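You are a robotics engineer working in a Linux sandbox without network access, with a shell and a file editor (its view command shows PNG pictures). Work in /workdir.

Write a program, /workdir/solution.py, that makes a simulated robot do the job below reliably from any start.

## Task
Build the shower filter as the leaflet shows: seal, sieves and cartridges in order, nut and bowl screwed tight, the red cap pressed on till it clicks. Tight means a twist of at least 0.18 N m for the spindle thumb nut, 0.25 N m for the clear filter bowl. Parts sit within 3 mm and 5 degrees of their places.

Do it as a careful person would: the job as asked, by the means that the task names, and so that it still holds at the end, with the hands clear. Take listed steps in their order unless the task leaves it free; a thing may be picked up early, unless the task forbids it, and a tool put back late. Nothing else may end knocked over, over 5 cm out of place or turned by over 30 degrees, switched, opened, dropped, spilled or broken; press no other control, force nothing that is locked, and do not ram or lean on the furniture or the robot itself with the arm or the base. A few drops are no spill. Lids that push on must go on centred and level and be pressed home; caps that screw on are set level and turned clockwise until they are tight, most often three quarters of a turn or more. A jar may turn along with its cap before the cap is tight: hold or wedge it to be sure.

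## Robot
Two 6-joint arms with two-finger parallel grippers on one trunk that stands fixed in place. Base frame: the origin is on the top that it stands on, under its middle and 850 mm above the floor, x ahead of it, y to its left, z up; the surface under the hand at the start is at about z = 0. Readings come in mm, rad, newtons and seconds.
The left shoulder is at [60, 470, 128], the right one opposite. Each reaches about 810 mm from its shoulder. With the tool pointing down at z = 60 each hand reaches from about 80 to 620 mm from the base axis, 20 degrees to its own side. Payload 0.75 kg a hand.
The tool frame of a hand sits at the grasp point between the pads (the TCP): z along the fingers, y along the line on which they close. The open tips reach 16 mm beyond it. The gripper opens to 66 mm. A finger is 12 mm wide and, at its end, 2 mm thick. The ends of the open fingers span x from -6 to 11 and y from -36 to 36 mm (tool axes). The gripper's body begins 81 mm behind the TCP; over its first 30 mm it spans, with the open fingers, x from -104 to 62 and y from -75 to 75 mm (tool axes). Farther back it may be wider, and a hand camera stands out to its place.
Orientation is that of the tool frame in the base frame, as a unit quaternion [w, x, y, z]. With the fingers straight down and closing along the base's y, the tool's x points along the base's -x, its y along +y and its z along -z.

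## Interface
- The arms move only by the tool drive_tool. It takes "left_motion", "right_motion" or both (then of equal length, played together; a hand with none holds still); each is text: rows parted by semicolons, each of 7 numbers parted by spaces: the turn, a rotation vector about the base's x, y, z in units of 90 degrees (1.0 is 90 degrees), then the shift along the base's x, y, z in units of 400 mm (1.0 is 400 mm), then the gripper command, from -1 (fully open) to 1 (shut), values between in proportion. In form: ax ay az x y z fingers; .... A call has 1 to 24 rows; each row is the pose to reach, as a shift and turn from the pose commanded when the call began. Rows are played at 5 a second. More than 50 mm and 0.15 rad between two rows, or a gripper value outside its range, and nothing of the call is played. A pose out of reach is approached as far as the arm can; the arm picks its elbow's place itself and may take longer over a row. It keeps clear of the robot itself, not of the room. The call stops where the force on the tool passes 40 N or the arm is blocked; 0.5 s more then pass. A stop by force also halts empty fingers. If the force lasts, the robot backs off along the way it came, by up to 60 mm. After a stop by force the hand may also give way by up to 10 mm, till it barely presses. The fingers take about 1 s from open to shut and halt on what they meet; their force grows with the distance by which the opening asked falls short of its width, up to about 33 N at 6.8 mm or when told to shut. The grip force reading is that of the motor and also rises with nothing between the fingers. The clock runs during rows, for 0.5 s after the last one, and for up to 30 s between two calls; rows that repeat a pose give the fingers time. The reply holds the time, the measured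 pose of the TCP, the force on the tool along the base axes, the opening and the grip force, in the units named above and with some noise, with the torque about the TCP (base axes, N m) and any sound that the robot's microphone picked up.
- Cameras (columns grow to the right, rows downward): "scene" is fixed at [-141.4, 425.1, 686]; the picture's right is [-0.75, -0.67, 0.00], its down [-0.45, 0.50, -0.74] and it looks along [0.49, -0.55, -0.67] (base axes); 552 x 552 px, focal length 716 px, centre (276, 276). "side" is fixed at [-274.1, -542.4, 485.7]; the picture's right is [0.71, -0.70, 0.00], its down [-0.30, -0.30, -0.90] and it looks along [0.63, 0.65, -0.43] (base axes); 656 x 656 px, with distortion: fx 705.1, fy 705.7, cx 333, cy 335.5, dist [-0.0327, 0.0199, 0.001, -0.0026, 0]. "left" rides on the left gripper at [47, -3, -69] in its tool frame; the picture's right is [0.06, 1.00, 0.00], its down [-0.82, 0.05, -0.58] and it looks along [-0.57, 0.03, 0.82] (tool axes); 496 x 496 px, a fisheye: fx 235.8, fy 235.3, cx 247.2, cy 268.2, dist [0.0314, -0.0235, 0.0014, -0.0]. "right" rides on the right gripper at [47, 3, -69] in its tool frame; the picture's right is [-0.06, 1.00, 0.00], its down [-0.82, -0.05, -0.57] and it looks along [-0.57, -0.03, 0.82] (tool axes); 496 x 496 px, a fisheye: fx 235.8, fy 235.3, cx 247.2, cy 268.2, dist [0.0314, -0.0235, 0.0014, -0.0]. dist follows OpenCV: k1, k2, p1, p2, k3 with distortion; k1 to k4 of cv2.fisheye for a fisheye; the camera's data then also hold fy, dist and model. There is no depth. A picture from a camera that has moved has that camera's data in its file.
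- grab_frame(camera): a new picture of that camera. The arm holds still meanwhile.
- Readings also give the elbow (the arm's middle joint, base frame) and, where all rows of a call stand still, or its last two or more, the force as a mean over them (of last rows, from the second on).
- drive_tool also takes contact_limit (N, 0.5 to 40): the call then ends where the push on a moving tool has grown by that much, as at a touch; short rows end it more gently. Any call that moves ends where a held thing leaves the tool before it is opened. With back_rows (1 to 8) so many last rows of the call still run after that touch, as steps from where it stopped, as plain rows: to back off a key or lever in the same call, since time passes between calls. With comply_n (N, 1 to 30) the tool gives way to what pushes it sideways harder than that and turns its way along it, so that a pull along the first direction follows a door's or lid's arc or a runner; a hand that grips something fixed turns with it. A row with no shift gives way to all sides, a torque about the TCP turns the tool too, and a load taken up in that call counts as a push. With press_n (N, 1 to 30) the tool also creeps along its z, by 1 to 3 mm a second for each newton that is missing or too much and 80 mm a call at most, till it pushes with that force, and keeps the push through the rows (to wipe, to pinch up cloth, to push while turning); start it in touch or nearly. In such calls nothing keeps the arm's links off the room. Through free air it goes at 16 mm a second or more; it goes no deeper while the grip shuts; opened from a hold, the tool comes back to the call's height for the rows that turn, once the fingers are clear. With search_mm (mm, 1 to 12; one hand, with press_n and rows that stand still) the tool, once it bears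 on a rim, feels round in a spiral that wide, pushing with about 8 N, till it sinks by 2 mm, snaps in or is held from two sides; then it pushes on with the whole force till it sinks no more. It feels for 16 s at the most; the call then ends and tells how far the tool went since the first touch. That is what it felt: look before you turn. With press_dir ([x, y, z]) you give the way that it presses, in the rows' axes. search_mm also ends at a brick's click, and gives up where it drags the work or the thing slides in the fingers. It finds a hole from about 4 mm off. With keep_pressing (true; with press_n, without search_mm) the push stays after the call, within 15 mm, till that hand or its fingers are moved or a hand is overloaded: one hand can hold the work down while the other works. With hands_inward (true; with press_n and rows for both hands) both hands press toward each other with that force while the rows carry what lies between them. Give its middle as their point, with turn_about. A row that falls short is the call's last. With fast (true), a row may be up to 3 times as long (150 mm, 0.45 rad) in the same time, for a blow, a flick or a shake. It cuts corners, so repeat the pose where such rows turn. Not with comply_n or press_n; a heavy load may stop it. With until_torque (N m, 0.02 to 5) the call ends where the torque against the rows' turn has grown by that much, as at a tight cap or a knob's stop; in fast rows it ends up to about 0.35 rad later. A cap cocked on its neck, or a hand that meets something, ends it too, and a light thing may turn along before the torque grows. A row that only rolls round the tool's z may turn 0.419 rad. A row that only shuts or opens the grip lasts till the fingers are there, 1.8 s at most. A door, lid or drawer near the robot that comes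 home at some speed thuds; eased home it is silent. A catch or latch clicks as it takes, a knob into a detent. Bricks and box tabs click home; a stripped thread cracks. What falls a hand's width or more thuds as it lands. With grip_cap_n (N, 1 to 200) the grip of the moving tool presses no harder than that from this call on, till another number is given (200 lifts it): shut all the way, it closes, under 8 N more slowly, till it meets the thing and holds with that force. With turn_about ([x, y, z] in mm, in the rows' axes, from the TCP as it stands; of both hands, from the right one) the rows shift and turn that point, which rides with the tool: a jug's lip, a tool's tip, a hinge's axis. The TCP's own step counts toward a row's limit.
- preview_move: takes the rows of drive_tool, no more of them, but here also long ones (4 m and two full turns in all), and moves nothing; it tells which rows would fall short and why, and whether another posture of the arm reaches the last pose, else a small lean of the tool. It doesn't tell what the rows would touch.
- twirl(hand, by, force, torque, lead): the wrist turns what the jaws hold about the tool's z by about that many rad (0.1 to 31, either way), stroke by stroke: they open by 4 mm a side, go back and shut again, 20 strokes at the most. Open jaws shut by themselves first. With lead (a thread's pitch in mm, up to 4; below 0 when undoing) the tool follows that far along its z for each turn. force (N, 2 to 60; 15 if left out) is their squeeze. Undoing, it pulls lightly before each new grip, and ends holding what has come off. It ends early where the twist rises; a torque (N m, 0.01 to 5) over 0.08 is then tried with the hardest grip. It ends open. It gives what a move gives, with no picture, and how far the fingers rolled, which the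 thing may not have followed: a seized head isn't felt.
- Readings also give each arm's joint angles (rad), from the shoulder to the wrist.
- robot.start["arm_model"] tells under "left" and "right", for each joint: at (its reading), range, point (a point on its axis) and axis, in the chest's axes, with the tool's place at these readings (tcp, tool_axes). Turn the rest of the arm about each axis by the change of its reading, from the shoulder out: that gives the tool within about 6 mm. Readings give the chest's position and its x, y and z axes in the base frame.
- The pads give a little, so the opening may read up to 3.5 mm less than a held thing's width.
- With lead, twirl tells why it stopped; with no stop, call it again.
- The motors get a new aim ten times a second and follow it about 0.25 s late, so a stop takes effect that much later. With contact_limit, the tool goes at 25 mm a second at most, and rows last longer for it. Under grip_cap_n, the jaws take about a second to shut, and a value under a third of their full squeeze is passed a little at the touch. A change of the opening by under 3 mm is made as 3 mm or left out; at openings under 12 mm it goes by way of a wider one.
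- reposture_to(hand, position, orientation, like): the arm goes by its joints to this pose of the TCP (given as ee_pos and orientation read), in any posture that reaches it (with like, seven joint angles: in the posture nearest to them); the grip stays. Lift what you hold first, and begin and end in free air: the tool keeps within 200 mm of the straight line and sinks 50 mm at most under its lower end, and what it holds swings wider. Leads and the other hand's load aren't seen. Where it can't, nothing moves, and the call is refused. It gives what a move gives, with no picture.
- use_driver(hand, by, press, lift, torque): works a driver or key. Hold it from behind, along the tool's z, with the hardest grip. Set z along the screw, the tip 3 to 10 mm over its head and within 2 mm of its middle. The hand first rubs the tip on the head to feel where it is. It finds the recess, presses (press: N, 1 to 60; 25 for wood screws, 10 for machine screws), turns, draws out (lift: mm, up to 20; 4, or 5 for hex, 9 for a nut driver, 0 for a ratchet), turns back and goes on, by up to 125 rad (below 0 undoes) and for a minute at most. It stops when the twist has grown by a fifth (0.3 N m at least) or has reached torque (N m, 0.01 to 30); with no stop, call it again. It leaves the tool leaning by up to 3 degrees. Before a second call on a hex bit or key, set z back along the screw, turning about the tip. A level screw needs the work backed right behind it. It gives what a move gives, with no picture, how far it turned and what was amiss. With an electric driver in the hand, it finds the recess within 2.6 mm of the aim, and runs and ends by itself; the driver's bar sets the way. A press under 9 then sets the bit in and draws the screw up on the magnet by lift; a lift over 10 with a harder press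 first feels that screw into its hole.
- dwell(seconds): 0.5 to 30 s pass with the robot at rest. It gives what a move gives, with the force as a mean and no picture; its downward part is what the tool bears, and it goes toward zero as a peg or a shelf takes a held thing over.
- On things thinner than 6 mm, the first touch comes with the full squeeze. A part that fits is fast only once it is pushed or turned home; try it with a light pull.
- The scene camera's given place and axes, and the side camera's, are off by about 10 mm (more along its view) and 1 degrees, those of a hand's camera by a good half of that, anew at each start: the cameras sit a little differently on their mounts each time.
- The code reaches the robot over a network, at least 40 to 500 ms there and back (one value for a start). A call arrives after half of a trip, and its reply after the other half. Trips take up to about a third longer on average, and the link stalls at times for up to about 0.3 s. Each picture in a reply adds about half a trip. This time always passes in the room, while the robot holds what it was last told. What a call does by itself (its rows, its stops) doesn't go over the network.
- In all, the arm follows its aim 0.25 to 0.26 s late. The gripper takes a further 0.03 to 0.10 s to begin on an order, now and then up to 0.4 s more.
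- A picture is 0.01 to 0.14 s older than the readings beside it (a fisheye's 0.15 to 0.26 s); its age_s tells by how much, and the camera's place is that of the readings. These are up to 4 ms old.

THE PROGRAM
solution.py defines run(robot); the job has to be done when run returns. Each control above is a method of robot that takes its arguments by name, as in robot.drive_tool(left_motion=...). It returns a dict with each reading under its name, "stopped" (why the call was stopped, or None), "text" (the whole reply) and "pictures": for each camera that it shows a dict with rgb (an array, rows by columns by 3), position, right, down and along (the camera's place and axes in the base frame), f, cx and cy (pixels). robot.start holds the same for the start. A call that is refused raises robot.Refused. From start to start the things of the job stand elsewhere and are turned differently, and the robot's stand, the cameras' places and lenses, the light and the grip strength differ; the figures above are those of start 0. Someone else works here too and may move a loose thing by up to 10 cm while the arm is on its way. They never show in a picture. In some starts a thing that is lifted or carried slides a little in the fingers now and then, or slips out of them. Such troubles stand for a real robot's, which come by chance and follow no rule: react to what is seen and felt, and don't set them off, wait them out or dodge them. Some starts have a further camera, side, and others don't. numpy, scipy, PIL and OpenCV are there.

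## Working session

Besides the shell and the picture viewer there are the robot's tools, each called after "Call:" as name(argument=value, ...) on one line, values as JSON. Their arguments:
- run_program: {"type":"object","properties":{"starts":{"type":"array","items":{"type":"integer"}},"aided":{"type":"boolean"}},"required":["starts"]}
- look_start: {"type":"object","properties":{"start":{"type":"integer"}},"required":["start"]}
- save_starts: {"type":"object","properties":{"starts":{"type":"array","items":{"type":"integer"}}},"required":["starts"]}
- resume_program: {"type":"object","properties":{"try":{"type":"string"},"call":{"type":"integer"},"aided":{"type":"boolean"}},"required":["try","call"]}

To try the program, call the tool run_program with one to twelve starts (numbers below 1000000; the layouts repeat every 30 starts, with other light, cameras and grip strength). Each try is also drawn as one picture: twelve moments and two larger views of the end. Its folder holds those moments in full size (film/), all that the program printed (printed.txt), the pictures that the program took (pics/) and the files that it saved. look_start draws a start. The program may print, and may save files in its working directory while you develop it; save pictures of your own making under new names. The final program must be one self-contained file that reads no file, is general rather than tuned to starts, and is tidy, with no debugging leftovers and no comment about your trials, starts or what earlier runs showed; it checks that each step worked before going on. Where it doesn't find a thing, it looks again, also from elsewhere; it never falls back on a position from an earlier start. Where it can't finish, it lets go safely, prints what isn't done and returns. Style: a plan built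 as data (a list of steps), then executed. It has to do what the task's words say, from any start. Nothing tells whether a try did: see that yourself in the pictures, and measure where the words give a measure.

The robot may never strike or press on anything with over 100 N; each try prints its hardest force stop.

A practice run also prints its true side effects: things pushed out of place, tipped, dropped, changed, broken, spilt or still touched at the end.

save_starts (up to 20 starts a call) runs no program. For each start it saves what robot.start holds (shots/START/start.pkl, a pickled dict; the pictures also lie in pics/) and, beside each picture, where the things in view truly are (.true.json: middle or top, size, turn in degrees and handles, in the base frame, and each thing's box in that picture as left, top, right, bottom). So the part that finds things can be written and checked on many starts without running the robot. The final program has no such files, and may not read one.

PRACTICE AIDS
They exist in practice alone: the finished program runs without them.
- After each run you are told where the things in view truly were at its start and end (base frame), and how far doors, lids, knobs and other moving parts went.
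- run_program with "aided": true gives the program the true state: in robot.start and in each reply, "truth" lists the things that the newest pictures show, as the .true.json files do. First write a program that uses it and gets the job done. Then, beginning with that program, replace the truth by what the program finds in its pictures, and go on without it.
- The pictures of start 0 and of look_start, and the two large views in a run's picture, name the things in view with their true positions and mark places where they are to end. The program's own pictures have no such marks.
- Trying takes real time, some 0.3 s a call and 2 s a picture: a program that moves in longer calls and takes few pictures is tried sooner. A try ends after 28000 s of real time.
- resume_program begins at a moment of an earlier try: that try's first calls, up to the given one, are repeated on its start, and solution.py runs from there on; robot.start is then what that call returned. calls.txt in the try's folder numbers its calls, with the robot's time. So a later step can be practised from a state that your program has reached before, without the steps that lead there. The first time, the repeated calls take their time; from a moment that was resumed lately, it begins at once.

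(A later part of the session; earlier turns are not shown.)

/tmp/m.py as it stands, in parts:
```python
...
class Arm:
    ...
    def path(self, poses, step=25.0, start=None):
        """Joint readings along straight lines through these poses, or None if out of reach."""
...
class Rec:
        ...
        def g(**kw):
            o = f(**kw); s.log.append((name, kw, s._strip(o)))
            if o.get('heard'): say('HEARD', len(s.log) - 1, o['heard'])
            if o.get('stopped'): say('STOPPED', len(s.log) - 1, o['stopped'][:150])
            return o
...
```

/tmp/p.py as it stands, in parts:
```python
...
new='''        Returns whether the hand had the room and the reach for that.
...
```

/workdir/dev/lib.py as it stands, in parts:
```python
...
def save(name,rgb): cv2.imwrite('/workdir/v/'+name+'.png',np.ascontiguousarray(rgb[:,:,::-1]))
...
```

Call:
run_program(starts=[128,129,130,131,132,133,134,152,165,171,178,184])

```text
start 128: the program ran to its end; ended at 1596 s after 905 calls; force stops 0; side effects: none; picture: runs/062_start128/film.png
truly, at the start (base frame, mm): filter head middle [318.0, -90.0, 71.0], turned -91.0 degrees; seal ring middle [265.0, -305.0, 14.0], turned -90.0 degrees; sieve disc middle [337.0, 190.0, 8.0], turned -90.0 degrees; sieve disc middle [337.0, 130.0, 8.0], turned -90.0 degrees; white floss cartridge middle [265.0, 99.0, 15.0], turned -90.0 degrees; black carbon cartridge middle [265.0, 221.0, 15.0], turned -90.0 degrees; orange bead cartridge middle [265.0, 160.0, 15.0], turned -90.0 degrees; spindle thumb nut middle [260.0, -215.0, 11.0], turned -90.0 degrees; clear filter bowl middle [332.0, -220.0, 69.0], turned -90.0 degrees; red vent cap middle [340.0, -305.0, 12.0], turned -90.0 degrees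; shower filter leaflet middle [550.0, -50.0, 133.0], turned -90.0 degrees; cartridge tray middle [300.0, 160.0, 6.0], turned -90.0 degrees; filter parts tray middle [300.0, -260.0, 6.0], turned -90.0 degrees
truly, at the end (base frame, mm): filter head middle [320.0, -86.0, 71.0], turned -93.0 degrees; seal ring middle [320.0, -86.0, 33.0], turned -83.0 degrees; sieve disc middle [320.0, -86.0, 122.0], turned -95.0 degrees; sieve disc middle [319.0, -86.0, 48.0], turned -92.0 degrees; white floss cartridge middle [320.0, -86.0, 63.0], turned -56.0 degrees; black carbon cartridge middle [320.0, -86.0, 85.0], turned -55.0 degrees; orange bead cartridge middle [320.0, -86.0, 107.0], turned -123.0 degrees; spindle thumb nut middle [320.0, -86.0, 133.0], turned -150.0 degrees; clear filter bowl middle [320.0, -86.0, 100.0], turned 70.0 degrees; red vent cap middle [320.0, -86.0, 164.0], turned -46.0 degrees; filter parts tray middle [300.0, -261.0, 6.0], turned -90.0 degrees; cartridge tray middle [299.0, 159.0, 6.0], turned -90.0 degrees
The thumb nut is tight at 0.26 N m.
The bowl is tight at 0.38 N m.
The filter is built.

start 129: the program ran to its end; ended at 1314 s after 783 calls; force stops 0; side effects: none; picture: runs/062_start129/film.png
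truly, at the start (base frame, mm): filter head middle [201.0, -33.0, 71.0], turned -108.0 degrees; seal ring middle [165.0, -255.0, 14.0], turned -90.0 degrees; sieve disc middle [233.0, 245.0, 8.0], turned -93.0 degrees; sieve disc middle [230.0, 185.0, 8.0], turned -93.0 degrees; white floss cartridge middle [157.0, 157.0, 15.0], turned -93.0 degrees; black carbon cartridge middle [163.0, 279.0, 15.0], turned -93.0 degrees; orange bead cartridge middle [160.0, 218.0, 15.0], turned -93.0 degrees; spindle thumb nut middle [160.0, -165.0, 11.0], turned -90.0 degrees; clear filter bowl middle [232.0, -170.0, 69.0], turned -90.0 degrees; red vent cap middle [240.0, -255.0, 12.0], turned -90.0 degrees; shower filter leaflet middle [450.0, 0.0, 133.0], turned -90.0 degrees; cartridge tray middle [195.0, 217.0, 6.0], turned -93.0 degrees; filter parts tray middle [200.0, -210.0, 6.0], turned -90.0 degrees
truly, at the end (base frame, mm): filter head middle [203.0, -30.0, 71.0], turned -107.0 degrees; seal ring middle [202.0, -30.0, 33.0], turned -56.0 degrees; sieve disc middle [203.0, -29.0, 48.0], turned -97.0 degrees; sieve disc middle [203.0, -30.0, 122.0], turned -100.0 degrees; white floss cartridge middle [203.0, -29.0, 63.0], turned -59.0 degrees; black carbon cartridge middle [203.0, -30.0, 85.0], turned -73.0 degrees; orange bead cartridge middle [203.0, -30.0, 107.0], turned -66.0 degrees; spindle thumb nut middle [203.0, -30.0, 133.0], turned -71.0 degrees; clear filter bowl middle [203.0, -30.0, 100.0], turned 19.0 degrees; red vent cap middle [203.0, -30.0, 164.0], turned -62.0 degrees; filter parts tray middle [200.0, -210.0, 6.0], turned -90.0 degrees; cartridge tray middle [193.0, 216.0, 6.0], turned -93.0 degrees; shower filter leaflet middle [450.0, 0.0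, 133.0], turned -90.0 degrees
The thumb nut is tight at 0.27 N m.
The bowl is tight at 0.43 N m.
The filter is built.

start 130: the program ran to its end; ended at 1704 s after 911 calls; force stops 0; side effects: none; picture: runs/062_start130/film.png
truly, at the start (base frame, mm): filter head middle [273.0, -73.0, 71.0], turned -103.0 degrees; seal ring middle [265.0, -305.0, 14.0], turned -90.0 degrees; sieve disc middle [337.0, 190.0, 8.0], turned -90.0 degrees; sieve disc middle [337.0, 130.0, 8.0], turned -90.0 degrees; white floss cartridge middle [265.0, 99.0, 15.0], turned -90.0 degrees; black carbon cartridge middle [265.0, 221.0, 15.0], turned -90.0 degrees; orange bead cartridge middle [265.0, 160.0, 15.0], turned -90.0 degrees; spindle thumb nut middle [260.0, -215.0, 11.0], turned -90.0 degrees; clear filter bowl middle [332.0, -220.0, 69.0], turned -90.0 degrees; red vent cap middle [340.0, -305.0, 12.0], turned -90.0 degrees; cartridge tray middle [300.0, 160.0, 6.0], turned -90.0 degrees; filter parts tray middle [300.0, -260.0, 6.0], turned -90.0 degrees; shower filter leaflet middle [550.0, -50.0, 133.0], turned -90.0 degrees
truly, at the end (base frame, mm): filter head middle [268.0, -73.0, 71.0], turned -108.0 degrees; seal ring middle [269.0, -74.0, 33.0], turned -46.0 degrees; sieve disc middle [269.0, -73.0, 122.0], turned -98.0 degrees; sieve disc middle [268.0, -73.0, 48.0], turned -7.0 degrees; white floss cartridge middle [268.0, -73.0, 63.0], turned -69.0 degrees; black carbon cartridge middle [269.0, -73.0, 85.0], turned -61.0 degrees; orange bead cartridge middle [269.0, -73.0, 107.0], turned -127.0 degrees; spindle thumb nut middle [268.0, -73.0, 133.0], turned -86.0 degrees; clear filter bowl middle [268.0, -73.0, 100.0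], turned 60.0 degrees; red vent cap middle [268.0, -73.0, 164.0], turned -59.0 degrees; filter parts tray middle [300.0, -260.0, 6.0], turned -90.0 degrees; cartridge tray middle [298.0, 157.0, 6.0], turned -90.0 degrees
The thumb nut is tight at 0.28 N m.
The bowl is tight at 0.39 N m.
The filter is built.

start 131: the program ran to its end; ended at 1478 s after 798 calls; force stops 0; side effects: none; picture: runs/062_start131/film.png
truly, at the start (base frame, mm): filter head middle [304.0, -86.0, 71.0], turned -69.0 degrees; seal ring middle [265.0, -305.0, 14.0], turned -90.0 degrees; sieve disc middle [337.0, 190.0, 8.0], turned -90.0 degrees; sieve disc middle [337.0, 130.0, 8.0], turned -90.0 degrees; white floss cartridge middle [265.0, 99.0, 15.0], turned -90.0 degrees; black carbon cartridge middle [265.0, 221.0, 15.0], turned -90.0 degrees; orange bead cartridge middle [265.0, 160.0, 15.0], turned -90.0 degrees; spindle thumb nut middle [260.0, -215.0, 11.0], turned -90.0 degrees; clear filter bowl middle [332.0, -220.0, 69.0], turned -90.0 degrees; red vent cap middle [340.0, -305.0, 12.0], turned -90.0 degrees; cartridge tray middle [300.0, 160.0, 6.0], turned -90.0 degrees; shower filter leaflet middle [550.0, -50.0, 133.0], turned -90.0 degrees; filter parts tray middle [300.0, -260.0, 6.0], turned -90.0 degrees
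truly, at the end (base frame, mm): filter head middle [305.0, -80.0, 71.0], turned -68.0 degrees; seal ring middle [304.0, -80.0, 33.0], turned -69.0 degrees; sieve disc middle [304.0, -80.0, 48.0], turned -88.0 degrees; sieve disc middle [305.0, -80.0, 122.0], turned -91.0 degrees; white floss cartridge middle [304.0, -80.0, 63.0], turned -62.0 degrees; black carbon cartridge middle [305.0, -80.0, 85.0], turned -55.0 degrees; orange bead cartridge middle [305.0, -79.0, 107.0], turned -130.0 degrees; spindle thumb nut middle [305.0, -80.0, 133.0], turned -84.0 degrees; clear filter bowl middle [305.0, -80.0, 100.0], turned 78.0 degrees; red vent cap middle [305.0, -80.0, 164.0], turned -63.0 degrees; filter parts tray middle [300.0, -260.0, 6.0], turned -90.0 degrees; cartridge tray middle [299.0, 160.0, 6.0], turned -90.0 degrees
The thumb nut is tight at 0.27 N m.
The bowl is tight at 0.43 N m.
The filter is built.

start 132: the program ran to its end; ended at 1464 s after 845 calls; force stops 0; side effects: none; picture: runs/062_start132/film.png
truly, at the start (base frame, mm): filter head middle [318.0, -75.0, 71.0], turned -91.0 degrees; seal ring middle [265.0, -305.0, 14.0], turned -90.0 degrees; sieve disc middle [337.0, 190.0, 8.0], turned -90.0 degrees; sieve disc middle [337.0, 130.0, 8.0], turned -90.0 degrees; white floss cartridge middle [265.0, 99.0, 15.0], turned -90.0 degrees; black carbon cartridge middle [265.0, 221.0, 15.0], turned -90.0 degrees; orange bead cartridge middle [265.0, 160.0, 15.0], turned -90.0 degrees; spindle thumb nut middle [260.0, -215.0, 11.0], turned -90.0 degrees; clear filter bowl middle [332.0, -220.0, 69.0], turned -90.0 degrees; red vent cap middle [340.0, -305.0, 12.0], turned -90.0 degrees; cartridge tray middle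 [300.0, 160.0, 6.0], turned -90.0 degrees; shower filter leaflet middle [550.0, -50.0, 133.0], turned -90.0 degrees; filter parts tray middle [300.0, -260.0, 6.0], turned -90.0 degrees
truly, at the end (base frame, mm): filter head middle [319.0, -76.0, 71.0], turned -90.0 degrees; seal ring middle [319.0, -76.0, 33.0], turned -69.0 degrees; sieve disc middle [319.0, -76.0, 48.0], turned -87.0 degrees; sieve disc middle [319.0, -76.0, 122.0], turned -96.0 degrees; white floss cartridge middle [319.0, -76.0, 63.0], turned -60.0 degrees; black carbon cartridge middle [319.0, -76.0, 85.0], turned -48.0 degrees; orange bead cartridge middle [319.0, -76.0, 107.0], turned -121.0 degrees; spindle thumb nut middle [319.0, -76.0, 133.0], turned -155.0 degrees; clear filter bowl middle [319.0, -76.0, 100.0], turned 75.0 degrees; red vent cap middle [319.0, -76.0, 164.0], turned -55.0 degrees; filter parts tray middle [300.0, -260.0, 6.0], turned -90.0 degrees; cartridge tray middle [299.0, 160.0, 6.0], turned -90.0 degrees
The thumb nut is tight at 0.28 N m.
The bowl is tight at 0.41 N m.
The filter is built.

start 133: the program ran to its end; ended at 1319 s after 826 calls; force stops 0; side effects: none; picture: runs/062_start133/film.png
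truly, at the start (base frame, mm): filter head middle [278.0, -70.0, 71.0], turned -88.0 degrees; seal ring middle [262.0, -296.0, 14.0], turned -92.0 degrees; sieve disc middle [337.0, 190.0, 8.0], turned -90.0 degrees; sieve disc middle [337.0, 130.0, 8.0], turned -90.0 degrees; white floss cartridge middle [265.0, 99.0, 15.0], turned -90.0 degrees; black carbon cartridge middle [265.0, 221.0, 15.0], turned -90.0 degrees; orange bead cartridge middle [265.0, 160.0, 15.0], turned -90.0 degrees; spindle thumb nut middle [260.0, -206.0, 11.0], turned -92.0 degrees; clear filter bowl middle [331.0, -213.0, 69.0], turned -92.0 degrees; red vent cap middle [337.0, -298.0, 12.0], turned -92.0 degrees; filter parts tray middle [298.0, -252.0, 6.0], turned -92.0 degrees; shower filter leaflet middle [550.0, -50.0, 133.0], turned -90.0 degrees; cartridge tray middle [300.0, 160.0, 6.0], turned -90.0 degrees
truly, at the end (base frame, mm): filter head middle [275.0, -65.0, 71.0], turned -100.0 degrees; seal ring middle [275.0, -66.0, 33.0], turned -47.0 degrees; sieve disc middle [275.0, -65.0, 122.0], turned -109.0 degrees; sieve disc middle [275.0, -66.0, 48.0], turned -103.0 degrees; white floss cartridge middle [275.0, -65.0, 63.0], turned -74.0 degrees; black carbon cartridge middle [275.0, -65.0, 85.0], turned -67.0 degrees; orange bead cartridge middle [275.0, -65.0, 107.0], turned -136.0 degrees; spindle thumb nut middle [275.0, -65.0, 133.0], turned -110.0 degrees; clear filter bowl middle [275.0, -65.0, 100.0], turned 32.0 degrees; red vent cap middle [275.0, -65.0, 164.0], turned -55.0 degrees; filter parts tray middle [298.0, -255.0, 6.0], turned -91.0 degrees; cartridge tray middle [300.0, 160.0, 6.0], turned -90.0 degrees
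The thumb nut is tight at 0.27 N m.
The bowl is tight at 0.38 N m.
The filter is built.

start 134: the program ran to its end; ended at 1382 s after 817 calls; force stops 0; side effects: none; picture: runs/062_start134/film.png
truly, at the start (base frame, mm): filter head middle [326.0, -77.0, 71.0], turned -93.0 degrees; seal ring middle [265.0, -305.0, 14.0], turned -90.0 degrees; sieve disc middle [337.0, 190.0, 8.0], turned -90.0 degrees; sieve disc middle [337.0, 130.0, 8.0], turned -90.0 degrees; white floss cartridge middle [265.0, 99.0, 15.0], turned -90.0 degrees; black carbon cartridge middle [265.0, 221.0, 15.0], turned -90.0 degrees; orange bead cartridge middle [265.0, 160.0, 15.0], turned -90.0 degrees; spindle thumb nut middle [260.0, -215.0, 11.0], turned -90.0 degrees; clear filter bowl middle [332.0, -220.0, 69.0], turned -90.0 degrees; red vent cap middle [340.0, -305.0, 12.0], turned -90.0 degrees; cartridge tray middle [300.0, 160.0, 6.0], turned -90.0 degrees; filter parts tray middle [300.0, -260.0, 6.0], turned -90.0 degrees; shower filter leaflet middle [550.0, -50.0, 133.0], turned -90.0 degrees
truly, at the end (base frame, mm): filter head middle [330.0, -74.0, 71.0], turned -90.0 degrees; seal ring middle [331.0, -73.0, 33.0], turned -69.0 degrees; sieve disc middle [330.0, -73.0, 48.0], turned -84.0 degrees; sieve disc middle [330.0, -73.0, 122.0], turned -124.0 degrees; white floss cartridge middle [330.0, -73.0, 63.0], turned -54.0 degrees; black carbon cartridge middle [330.0, -73.0, 85.0], turned -49.0 degrees; orange bead cartridge middle [331.0, -74.0, 107.0], turned -116.0 degrees; spindle thumb nut middle [330.0, -74.0, 133.0], turned -86.0 degrees; clear filter bowl middle [330.0, -74.0, 100.0], turned 77.0 degrees; red vent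 cap middle [330.0, -74.0, 164.0], turned -63.0 degrees; filter parts tray middle [300.0, -260.0, 6.0], turned -90.0 degrees; cartridge tray middle [304.0, 162.0, 6.0], turned -89.0 degrees
The thumb nut is tight at 0.27 N m.
The bowl is tight at 0.45 N m.
The filter is built.

start 152: the program ran to its end; ended at 1450 s after 889 calls; force stops 0; side effects: none; picture: runs/062_start152/film.png
truly, at the start (base frame, mm): filter head middle [278.0, -42.0, 71.0], turned -105.0 degrees; seal ring middle [265.0, -305.0, 14.0], turned -90.0 degrees; sieve disc middle [333.0, 191.0, 8.0], turned -93.0 degrees; sieve disc middle [330.0, 131.0, 8.0], turned -93.0 degrees; white floss cartridge middle [257.0, 103.0, 15.0], turned -93.0 degrees; black carbon cartridge middle [263.0, 225.0, 15.0], turned -93.0 degrees; orange bead cartridge middle [260.0, 164.0, 15.0], turned -93.0 degrees; spindle thumb nut middle [260.0, -215.0, 11.0], turned -90.0 degrees; clear filter bowl middle [332.0, -220.0, 69.0], turned -90.0 degrees; red vent cap middle [340.0, -305.0, 12.0], turned -90.0 degrees; cartridge tray middle [295.0, 163.0, 6.0], turned -93.0 degrees; shower filter leaflet middle [550.0, -50.0, 133.0], turned -90.0 degrees; filter parts tray middle [300.0, -260.0, 6.0], turned -90.0 degrees
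truly, at the end (base frame, mm): filter head middle [275.0, -39.0, 71.0], turned -112.0 degrees; seal ring middle [275.0, -40.0, 33.0], turned -45.0 degrees; sieve disc middle [274.0, -39.0, 48.0], turned -96.0 degrees; sieve disc middle [275.0, -39.0, 122.0], turned -100.0 degrees; white floss cartridge middle [275.0, -39.0, 63.0], turned -71.0 degrees; black carbon cartridge middle [275.0, -39.0, 85.0], turned -68.0 degrees; orange bead cartridge middle [275.0, -39.0, 107.0], turned -131.0 degrees; spindle thumb nut middle [275.0, -39.0, 133.0], turned -87.0 degrees; clear filter bowl middle [275.0, -39.0, 100.0], turned 82.0 degrees; red vent cap middle [275.0, -39.0, 164.0], turned -51.0 degrees; filter parts tray middle [300.0, -260.0, 6.0], turned -90.0 degrees; cartridge tray middle [295.0, 163.0, 6.0], turned -93.0 degrees
stack the lower sieve: the lower sieve does not sit in the fingers as it should
The thumb nut is tight at 0.28 N m.
The bowl is tight at 0.39 N m.
The filter is built.

start 165: the program ran to its end; ended at 1343 s after 801 calls; force stops 0; side effects: none; picture: runs/062_start165/film.png
truly, at the start (base frame, mm): filter head middle [188.0, -39.0, 71.0], turned -85.0 degrees; seal ring middle [165.0, -255.0, 14.0], turned -90.0 degrees; sieve disc middle [237.0, 240.0, 8.0], turned -90.0 degrees; sieve disc middle [237.0, 180.0, 8.0], turned -90.0 degrees; white floss cartridge middle [165.0, 149.0, 15.0], turned -90.0 degrees; black carbon cartridge middle [165.0, 271.0, 15.0], turned -90.0 degrees; orange bead cartridge middle [165.0, 210.0, 15.0], turned -90.0 degrees; spindle thumb nut middle [160.0, -165.0, 11.0], turned -90.0 degrees; clear filter bowl middle [232.0, -170.0, 69.0], turned -90.0 degrees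; red vent cap middle [240.0, -255.0, 12.0], turned -90.0 degrees; shower filter leaflet middle [450.0, 0.0, 133.0], turned -90.0 degrees; filter parts tray middle [200.0, -210.0, 6.0], turned -90.0 degrees; cartridge tray middle [200.0, 210.0, 6.0], turned -90.0 degrees
truly, at the end (base frame, mm): filter head middle [185.0, -41.0, 71.0], turned -90.0 degrees; seal ring middle [184.0, -41.0, 33.0], turned -60.0 degrees; sieve disc middle [185.0, -41.0, 122.0], turned -109.0 degrees; sieve disc middle [185.0, -41.0, 48.0], turned -102.0 degrees; white floss cartridge middle [185.0, -41.0, 63.0], turned -62.0 degrees; black carbon cartridge middle [185.0, -41.0, 85.0], turned -75.0 degrees; orange bead cartridge middle [185.0, -41.0, 107.0], turned -70.0 degrees; spindle thumb nut middle [185.0, -41.0, 133.0], turned -132.0 degrees; clear filter bowl middle [185.0, -41.0, 100.0], turned 73.0 degrees; red vent cap middle [185.0, -41.0, 164.0], turned -54.0 degrees; filter parts tray middle [200.0, -210.0, 6.0], turned -90.0 degrees; cartridge tray middle [199.0, 210.0, 6.0], turned -90.0 degrees; shower filter leaflet middle [450.0, 0.0, 133.0], turned -90.0 degrees
The thumb nut is tight at 0.28 N m.
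The bowl is tight at 0.40 N m.
The filter is built.

start 171: the program ran to its end; ended at 1234 s after 780 calls; force stops 0; side effects: none; picture: runs/062_start171/film.png
truly, at the start (base frame, mm): filter head middle [292.0, -48.0, 71.0], turned -93.0 degrees; seal ring middle [265.0, -305.0, 14.0], turned -90.0 degrees; sieve disc middle [337.0, 190.0, 8.0], turned -90.0 degrees; sieve disc middle [337.0, 130.0, 8.0], turned -90.0 degrees; white floss cartridge middle [265.0, 99.0, 15.0], turned -90.0 degrees; black carbon cartridge middle [265.0, 221.0, 15.0], turned -90.0 degrees; orange bead cartridge middle [265.0, 160.0, 15.0], turned -90.0 degrees; spindle thumb nut middle [260.0, -215.0, 11.0], turned -90.0 degrees; clear filter bowl middle [332.0, -220.0, 69.0], turned -90.0 degrees; red vent cap middle [340.0, -305.0, 12.0], turned -90.0 degrees; cartridge tray middle [300.0, 160.0, 6.0], turned -90.0 degrees; filter parts tray middle [300.0, -260.0, 6.0], turned -90.0 degrees; shower filter leaflet middle [550.0, -50.0, 133.0], turned -90.0 degrees
truly, at the end (base frame, mm): filter head middle [289.0, -44.0, 71.0], turned -100.0 degrees; seal ring middle [288.0, -44.0, 33.0], turned -51.0 degrees; sieve disc middle [288.0, -44.0, 122.0], turned -98.0 degrees; sieve disc middle [289.0, -43.0, 48.0], turned -95.0 degrees; white floss cartridge middle [289.0, -43.0, 63.0], turned -67.0 degrees; black carbon cartridge middle [289.0, -44.0, 85.0], turned -55.0 degrees; orange bead cartridge middle [289.0, -43.0, 107.0], turned -126.0 degrees; spindle thumb nut middle [289.0, -44.0, 133.0], turned -126.0 degrees; clear filter bowl middle [289.0, -44.0, 100.0], turned 78.0 degrees; red vent cap middle [289.0, -44.0, 164.0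], turned -55.0 degrees; filter parts tray middle [300.0, -260.0, 6.0], turned -90.0 degrees; cartridge tray middle [300.0, 160.0, 6.0], turned -90.0 degrees
The thumb nut is tight at 0.29 N m.
The bowl is tight at 0.43 N m.
The filter is built.

start 178: the program ran to its end; ended at 1587 s after 793 calls; force stops 0; side effects: none; picture: runs/062_start178/film.png
truly, at the start (base frame, mm): filter head middle [178.0, -31.0, 71.0], turned -91.0 degrees; seal ring middle [160.0, -250.0, 14.0], turned -92.0 degrees; sieve disc middle [236.0, 246.0, 8.0], turned -90.0 degrees; sieve disc middle [236.0, 186.0, 8.0], turned -90.0 degrees; white floss cartridge middle [164.0, 155.0, 15.0], turned -90.0 degrees; black carbon cartridge middle [164.0, 277.0, 15.0], turned -90.0 degrees; orange bead cartridge middle [164.0, 216.0, 15.0], turned -90.0 degrees; spindle thumb nut middle [158.0, -160.0, 11.0], turned -92.0 degrees; clear filter bowl middle [230.0, -167.0, 69.0], turned -92.0 degrees; red vent cap middle [235.0, -253.0, 12.0], turned -92.0 degrees; shower filter leaflet middle [450.0, 0.0, 133.0], turned -90.0 degrees; filter parts tray middle [197.0, -206.0, 6.0], turned -92.0 degrees; cartridge tray middle [199.0, 216.0, 6.0], turned -90.0 degrees
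truly, at the end (base frame, mm): filter head middle [174.0, -26.0, 71.0], turned -95.0 degrees; seal ring middle [174.0, -26.0, 33.0], turned -56.0 degrees; sieve disc middle [174.0, -26.0, 122.0], turned -105.0 degrees; sieve disc middle [174.0, -26.0, 48.0], turned -103.0 degrees; white floss cartridge middle [174.0, -26.0, 63.0], turned -62.0 degrees; black carbon cartridge middle [174.0, -26.0, 85.0], turned -76.0 degrees; orange bead cartridge middle [175.0, -26.0, 107.0], turned -68.0 degrees; spindle thumb nut middle [174.0, -26.0, 133.0], turned -74.0 degrees; clear filter bowl middle [174.0, -26.0, 100.0], turned 53.0 degrees; red vent cap middle [174.0, -26.0, 164.0], turned -62.0 degrees; cartridge tray middle [198.0, 217.0, 6.0], turned -90.0 degrees; filter parts tray middle [197.0, -207.0, 6.0], turned -92.0 degrees; shower filter leaflet middle [450.0, 0.0, 133.0], turned -90.0 degrees
The thumb nut is tight at 0.27 N m.
The bowl is tight at 0.37 N m.
The filter is built.

start 184: the program ran to its end; ended at 1787 s after 976 calls; force stops 0; side effects: none; picture: runs/062_start184/film.png
truly, at the start (base frame, mm): filter head middle [269.0, -73.0, 71.0], turned -84.0 degrees; seal ring middle [210.0, -290.0, 14.0], turned -91.0 degrees; sieve disc middle [287.0, 190.0, 8.0], turned -90.0 degrees; sieve disc middle [287.0, 130.0, 8.0], turned -90.0 degrees; white floss cartridge middle [215.0, 99.0, 15.0], turned -90.0 degrees; black carbon cartridge middle [215.0, 221.0, 15.0], turned -90.0 degrees; orange bead cartridge middle [215.0, 160.0, 15.0], turned -90.0 degrees; spindle thumb nut middle [206.0, -200.0, 11.0], turned -91.0 degrees; clear filter bowl middle [278.0, -206.0, 69.0], turned -91.0 degrees; red vent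 cap middle [285.0, -291.0, 12.0], turned -91.0 degrees; shower filter leaflet middle [500.0, -50.0, 133.0], turned -90.0 degrees; cartridge tray middle [250.0, 160.0, 6.0], turned -90.0 degrees; filter parts tray middle [246.0, -246.0, 6.0], turned -91.0 degrees
truly, at the end (base frame, mm): filter head middle [270.0, -74.0, 71.0], turned -85.0 degrees; seal ring middle [270.0, -75.0, 33.0], turned -61.0 degrees; sieve disc middle [269.0, -74.0, 122.0], turned -98.0 degrees; sieve disc middle [270.0, -74.0, 48.0], turned -94.0 degrees; white floss cartridge middle [270.0, -74.0, 63.0], turned -60.0 degrees; black carbon cartridge middle [270.0, -74.0, 85.0], turned -72.0 degrees; orange bead cartridge middle [270.0, -74.0, 107.0], turned -69.0 degrees; spindle thumb nut middle [270.0, -74.0, 133.0], turned -83.0 degrees; clear filter bowl middle [270.0, -74.0, 100.0], turned 48.0 degrees; red vent cap middle [270.0, -74.0, 164.0], turned -60.0 degrees; filter parts tray middle [246.0, -250.0, 6.0], turned -90.0 degrees; cartridge tray middle [252.0, 160.0, 6.0], turned -90.0 degrees; shower filter leaflet middle [500.0, -50.0, 133.0], turned -90.0 degrees
stack the upper sieve: the upper sieve does not sit in the fingers as it should
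The thumb nut is tight at 0.28 N m.
The bowl is tight at 0.50 N m.
The filter is built.
```

View /workdir/runs/062_start152/film.png

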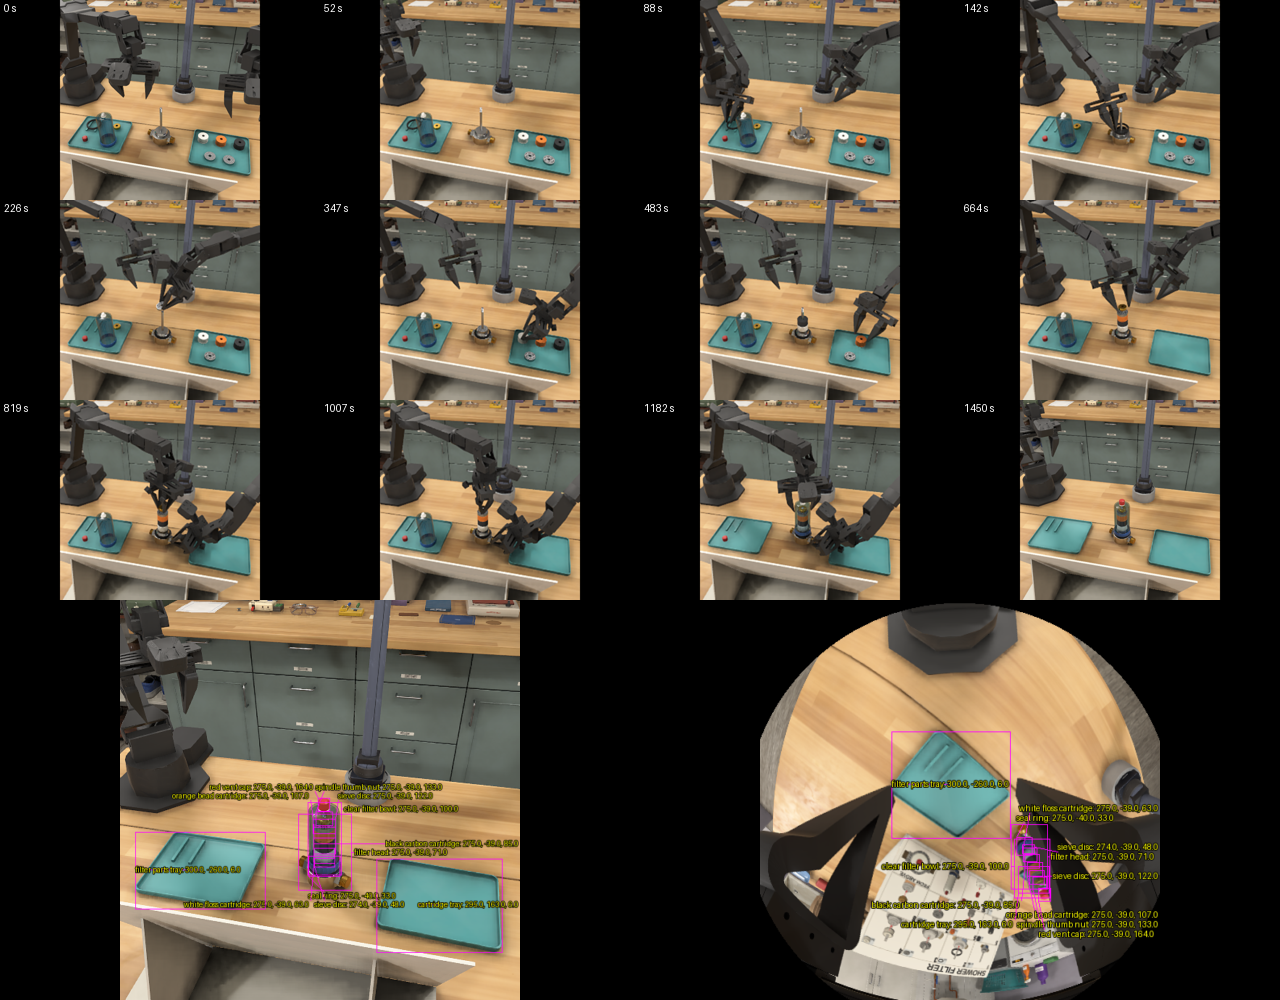

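View /workdir/runs/062_start184/film.png

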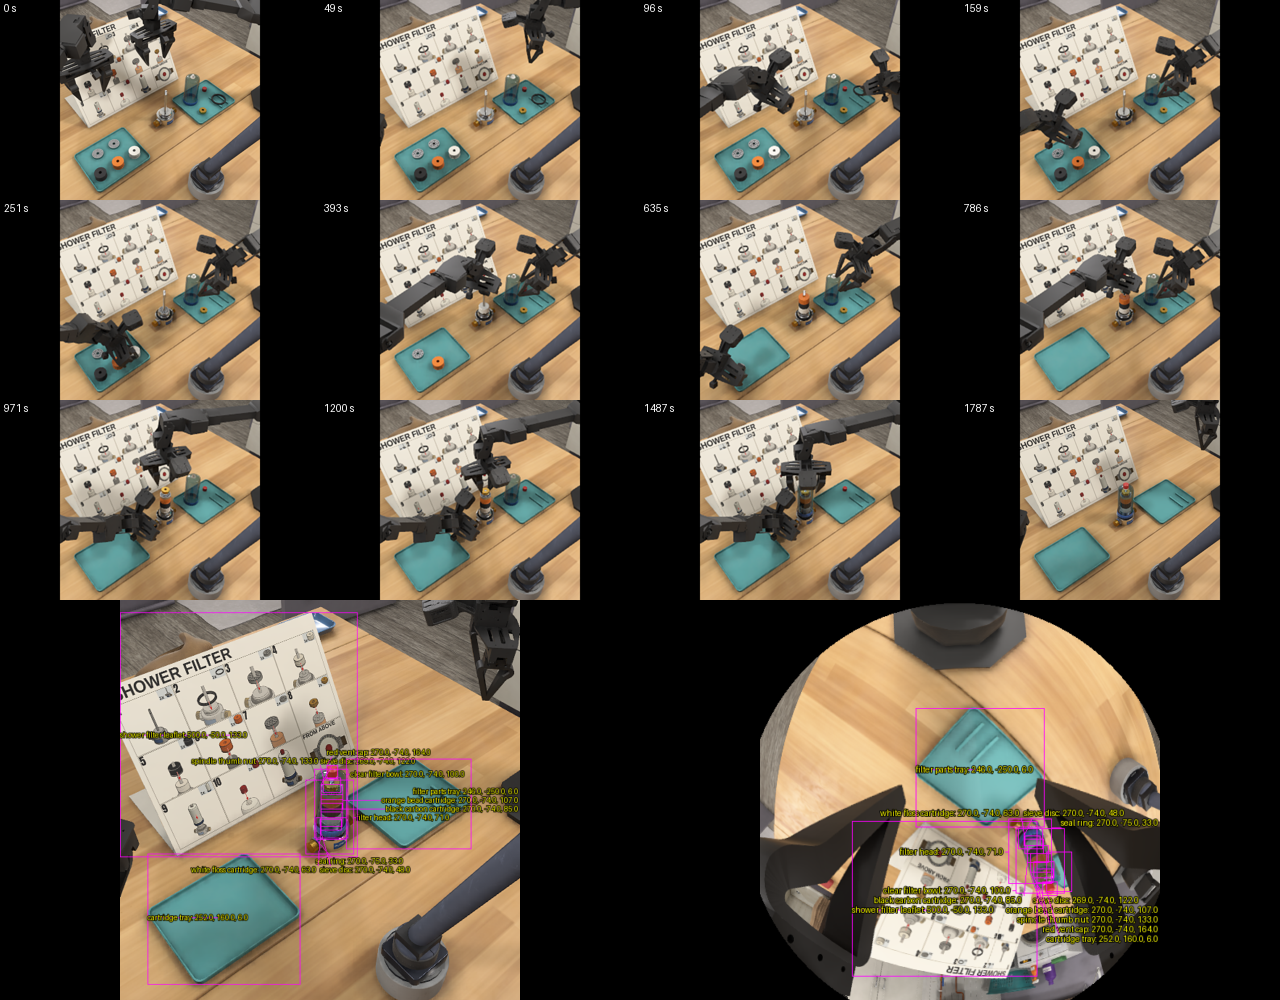

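```bash
cd /workdir && cmp solution.py keep/final_v3.py && echo same && ls runs/062_start152 && head -3 runs/062_start152/calls.txt | cut -c1-200; for d in runs/062_*; do echo $d $(grep -ci 'thud' $d/calls.txt) $(grep -ci 'click\|snap' $d/calls.txt) $(grep -ci 'crack' $d/calls.txt); done; grep -n -i 'left the\|leaves\|thud\|slip' runs/062_*/calls.txt | cut -c1-220 | head
```

```text
same
calls.txt
film
film.png
pics
printed.txt
solution.py
1 0.9 s reposture_to
2 1.7 s reposture_to
3 4.8 s drive_tool
runs/062_start128 0 0 0
runs/062_start129 0 0 0
runs/062_start130 0 0 0
runs/062_start131 0 0 0
runs/062_start132 0 0 0
runs/062_start133 0 0 0
runs/062_start134 0 0 0
runs/062_start152 0 0 0
runs/062_start165 0 0 0
runs/062_start171 0 0 0
runs/062_start178 0 0 0
runs/062_start184 0 0 0
```

```bash
cd /workdir && python3 - <<'EOF'
import glob, os, json
from PIL import Image, ImageDraw
rows=[]
for d,(t0,t1) in (('runs/062_start152',(165,262)),('runs/062_start184',(615,770))):
    grabs=[l.split() for l in open(d+'/calls.txt') if 'grab_frame' in l]
    pics=[p for p in sorted(glob.glob(d+'/pics/*.png')) if not os.path.basename(p).startswith('000')]
    print(d,len(grabs),len(pics),pics[:2])
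    sel=[(float(g[1]),p) for g,p in zip(grabs,pics) if t0<=float(g[1])<=t1 and 'left' in p][:10]
    rows.append(sel)
W=Image.new('RGB',(5*300,4*300))
for r,sel in enumerate(rows):
    for k,(t,p) in enumerate(sel):
        im=Image.open(p).convert('RGB').resize((300,300)); ImageDraw.Draw(im).text((4,4),f'{t} {os.path.basename(p)}',fill='yellow')
        W.paste(im,((k%5)*300,(2*r+k//5)*300))
W.save('v/final_mishaps.png')
EOF
```

```text
runs/062_start152 134 134 ['runs/062_start152/pics/007_left.png', 'runs/062_start152/pics/011_left.png']
runs/062_start184 147 147 ['runs/062_start184/pics/007_left.png', 'runs/062_start184/pics/011_left.png']
```

View /workdir/v/final_mishaps.png

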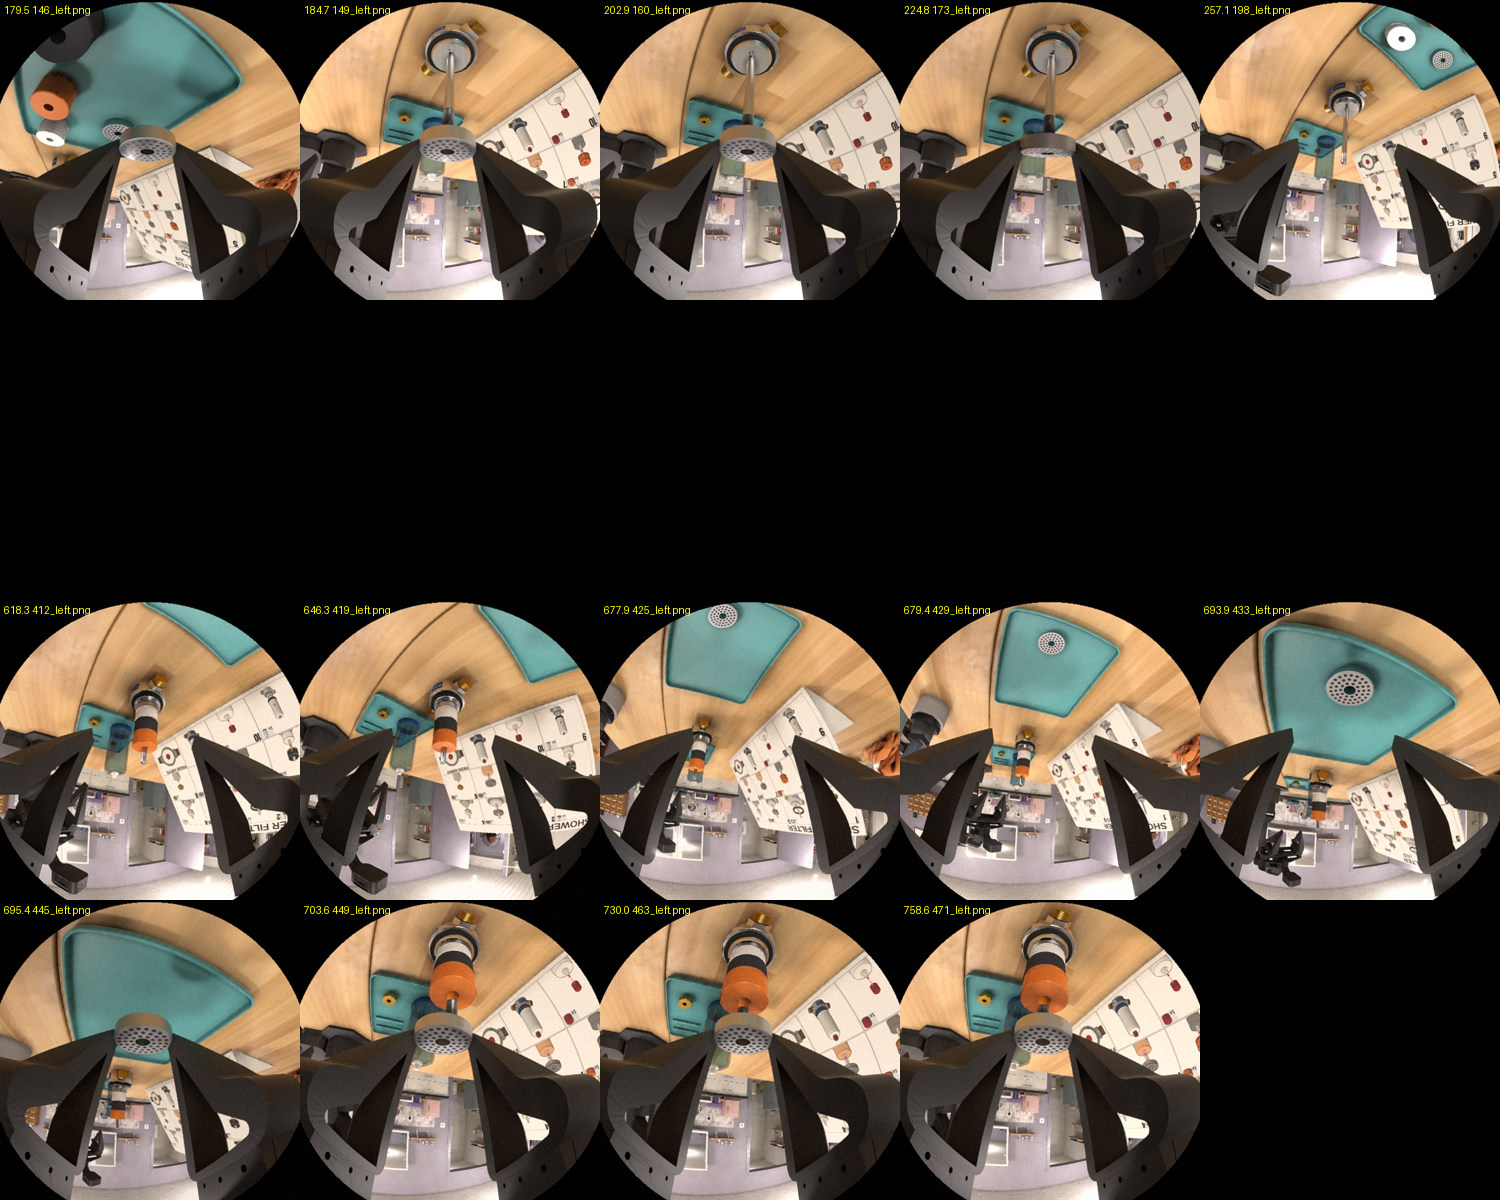

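```bash
cd /workdir && python3 - <<'EOF'
import glob, os
from PIL import Image, ImageDraw
d='runs/062_start184'
pics=[p for p in sorted(glob.glob(d+'/pics/*_left.png')) if 340<=int(os.path.basename(p)[:3])<=412][-8:]
W=Image.new('RGB',(4*360,2*360))
for k,p in enumerate(pics):
    im=Image.open(p).convert('RGB').resize((360,360)); ImageDraw.Draw(im).text((4,4),os.path.basename(p),fill='yellow')
    W.paste(im,((k%4)*360,(k//4)*360))
W.save('v/final_mishaps2.png')
EOF
cmp solution.py runs/062_start184/solution.py && echo "solution.py is the file that was run"
```

```text
solution.py is the file that was run
```

View /workdir/v/final_mishaps2.png

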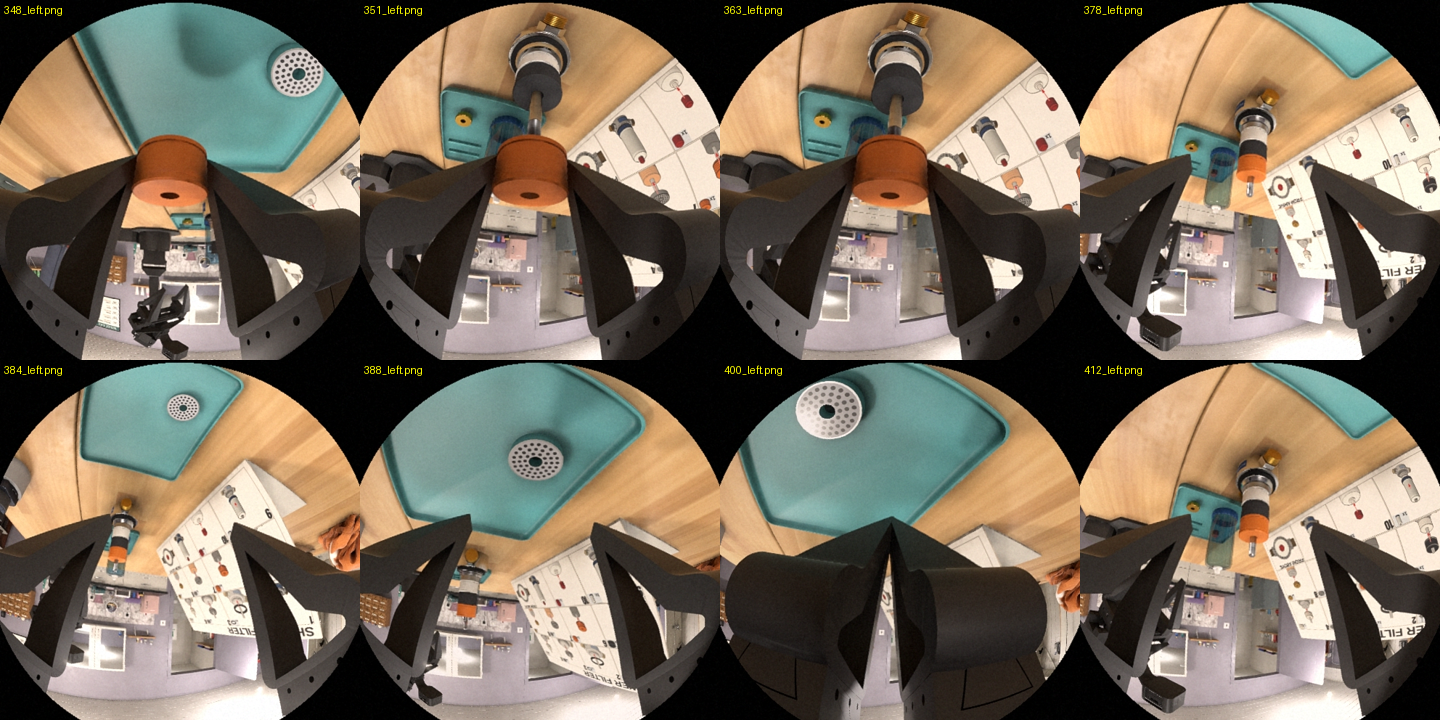

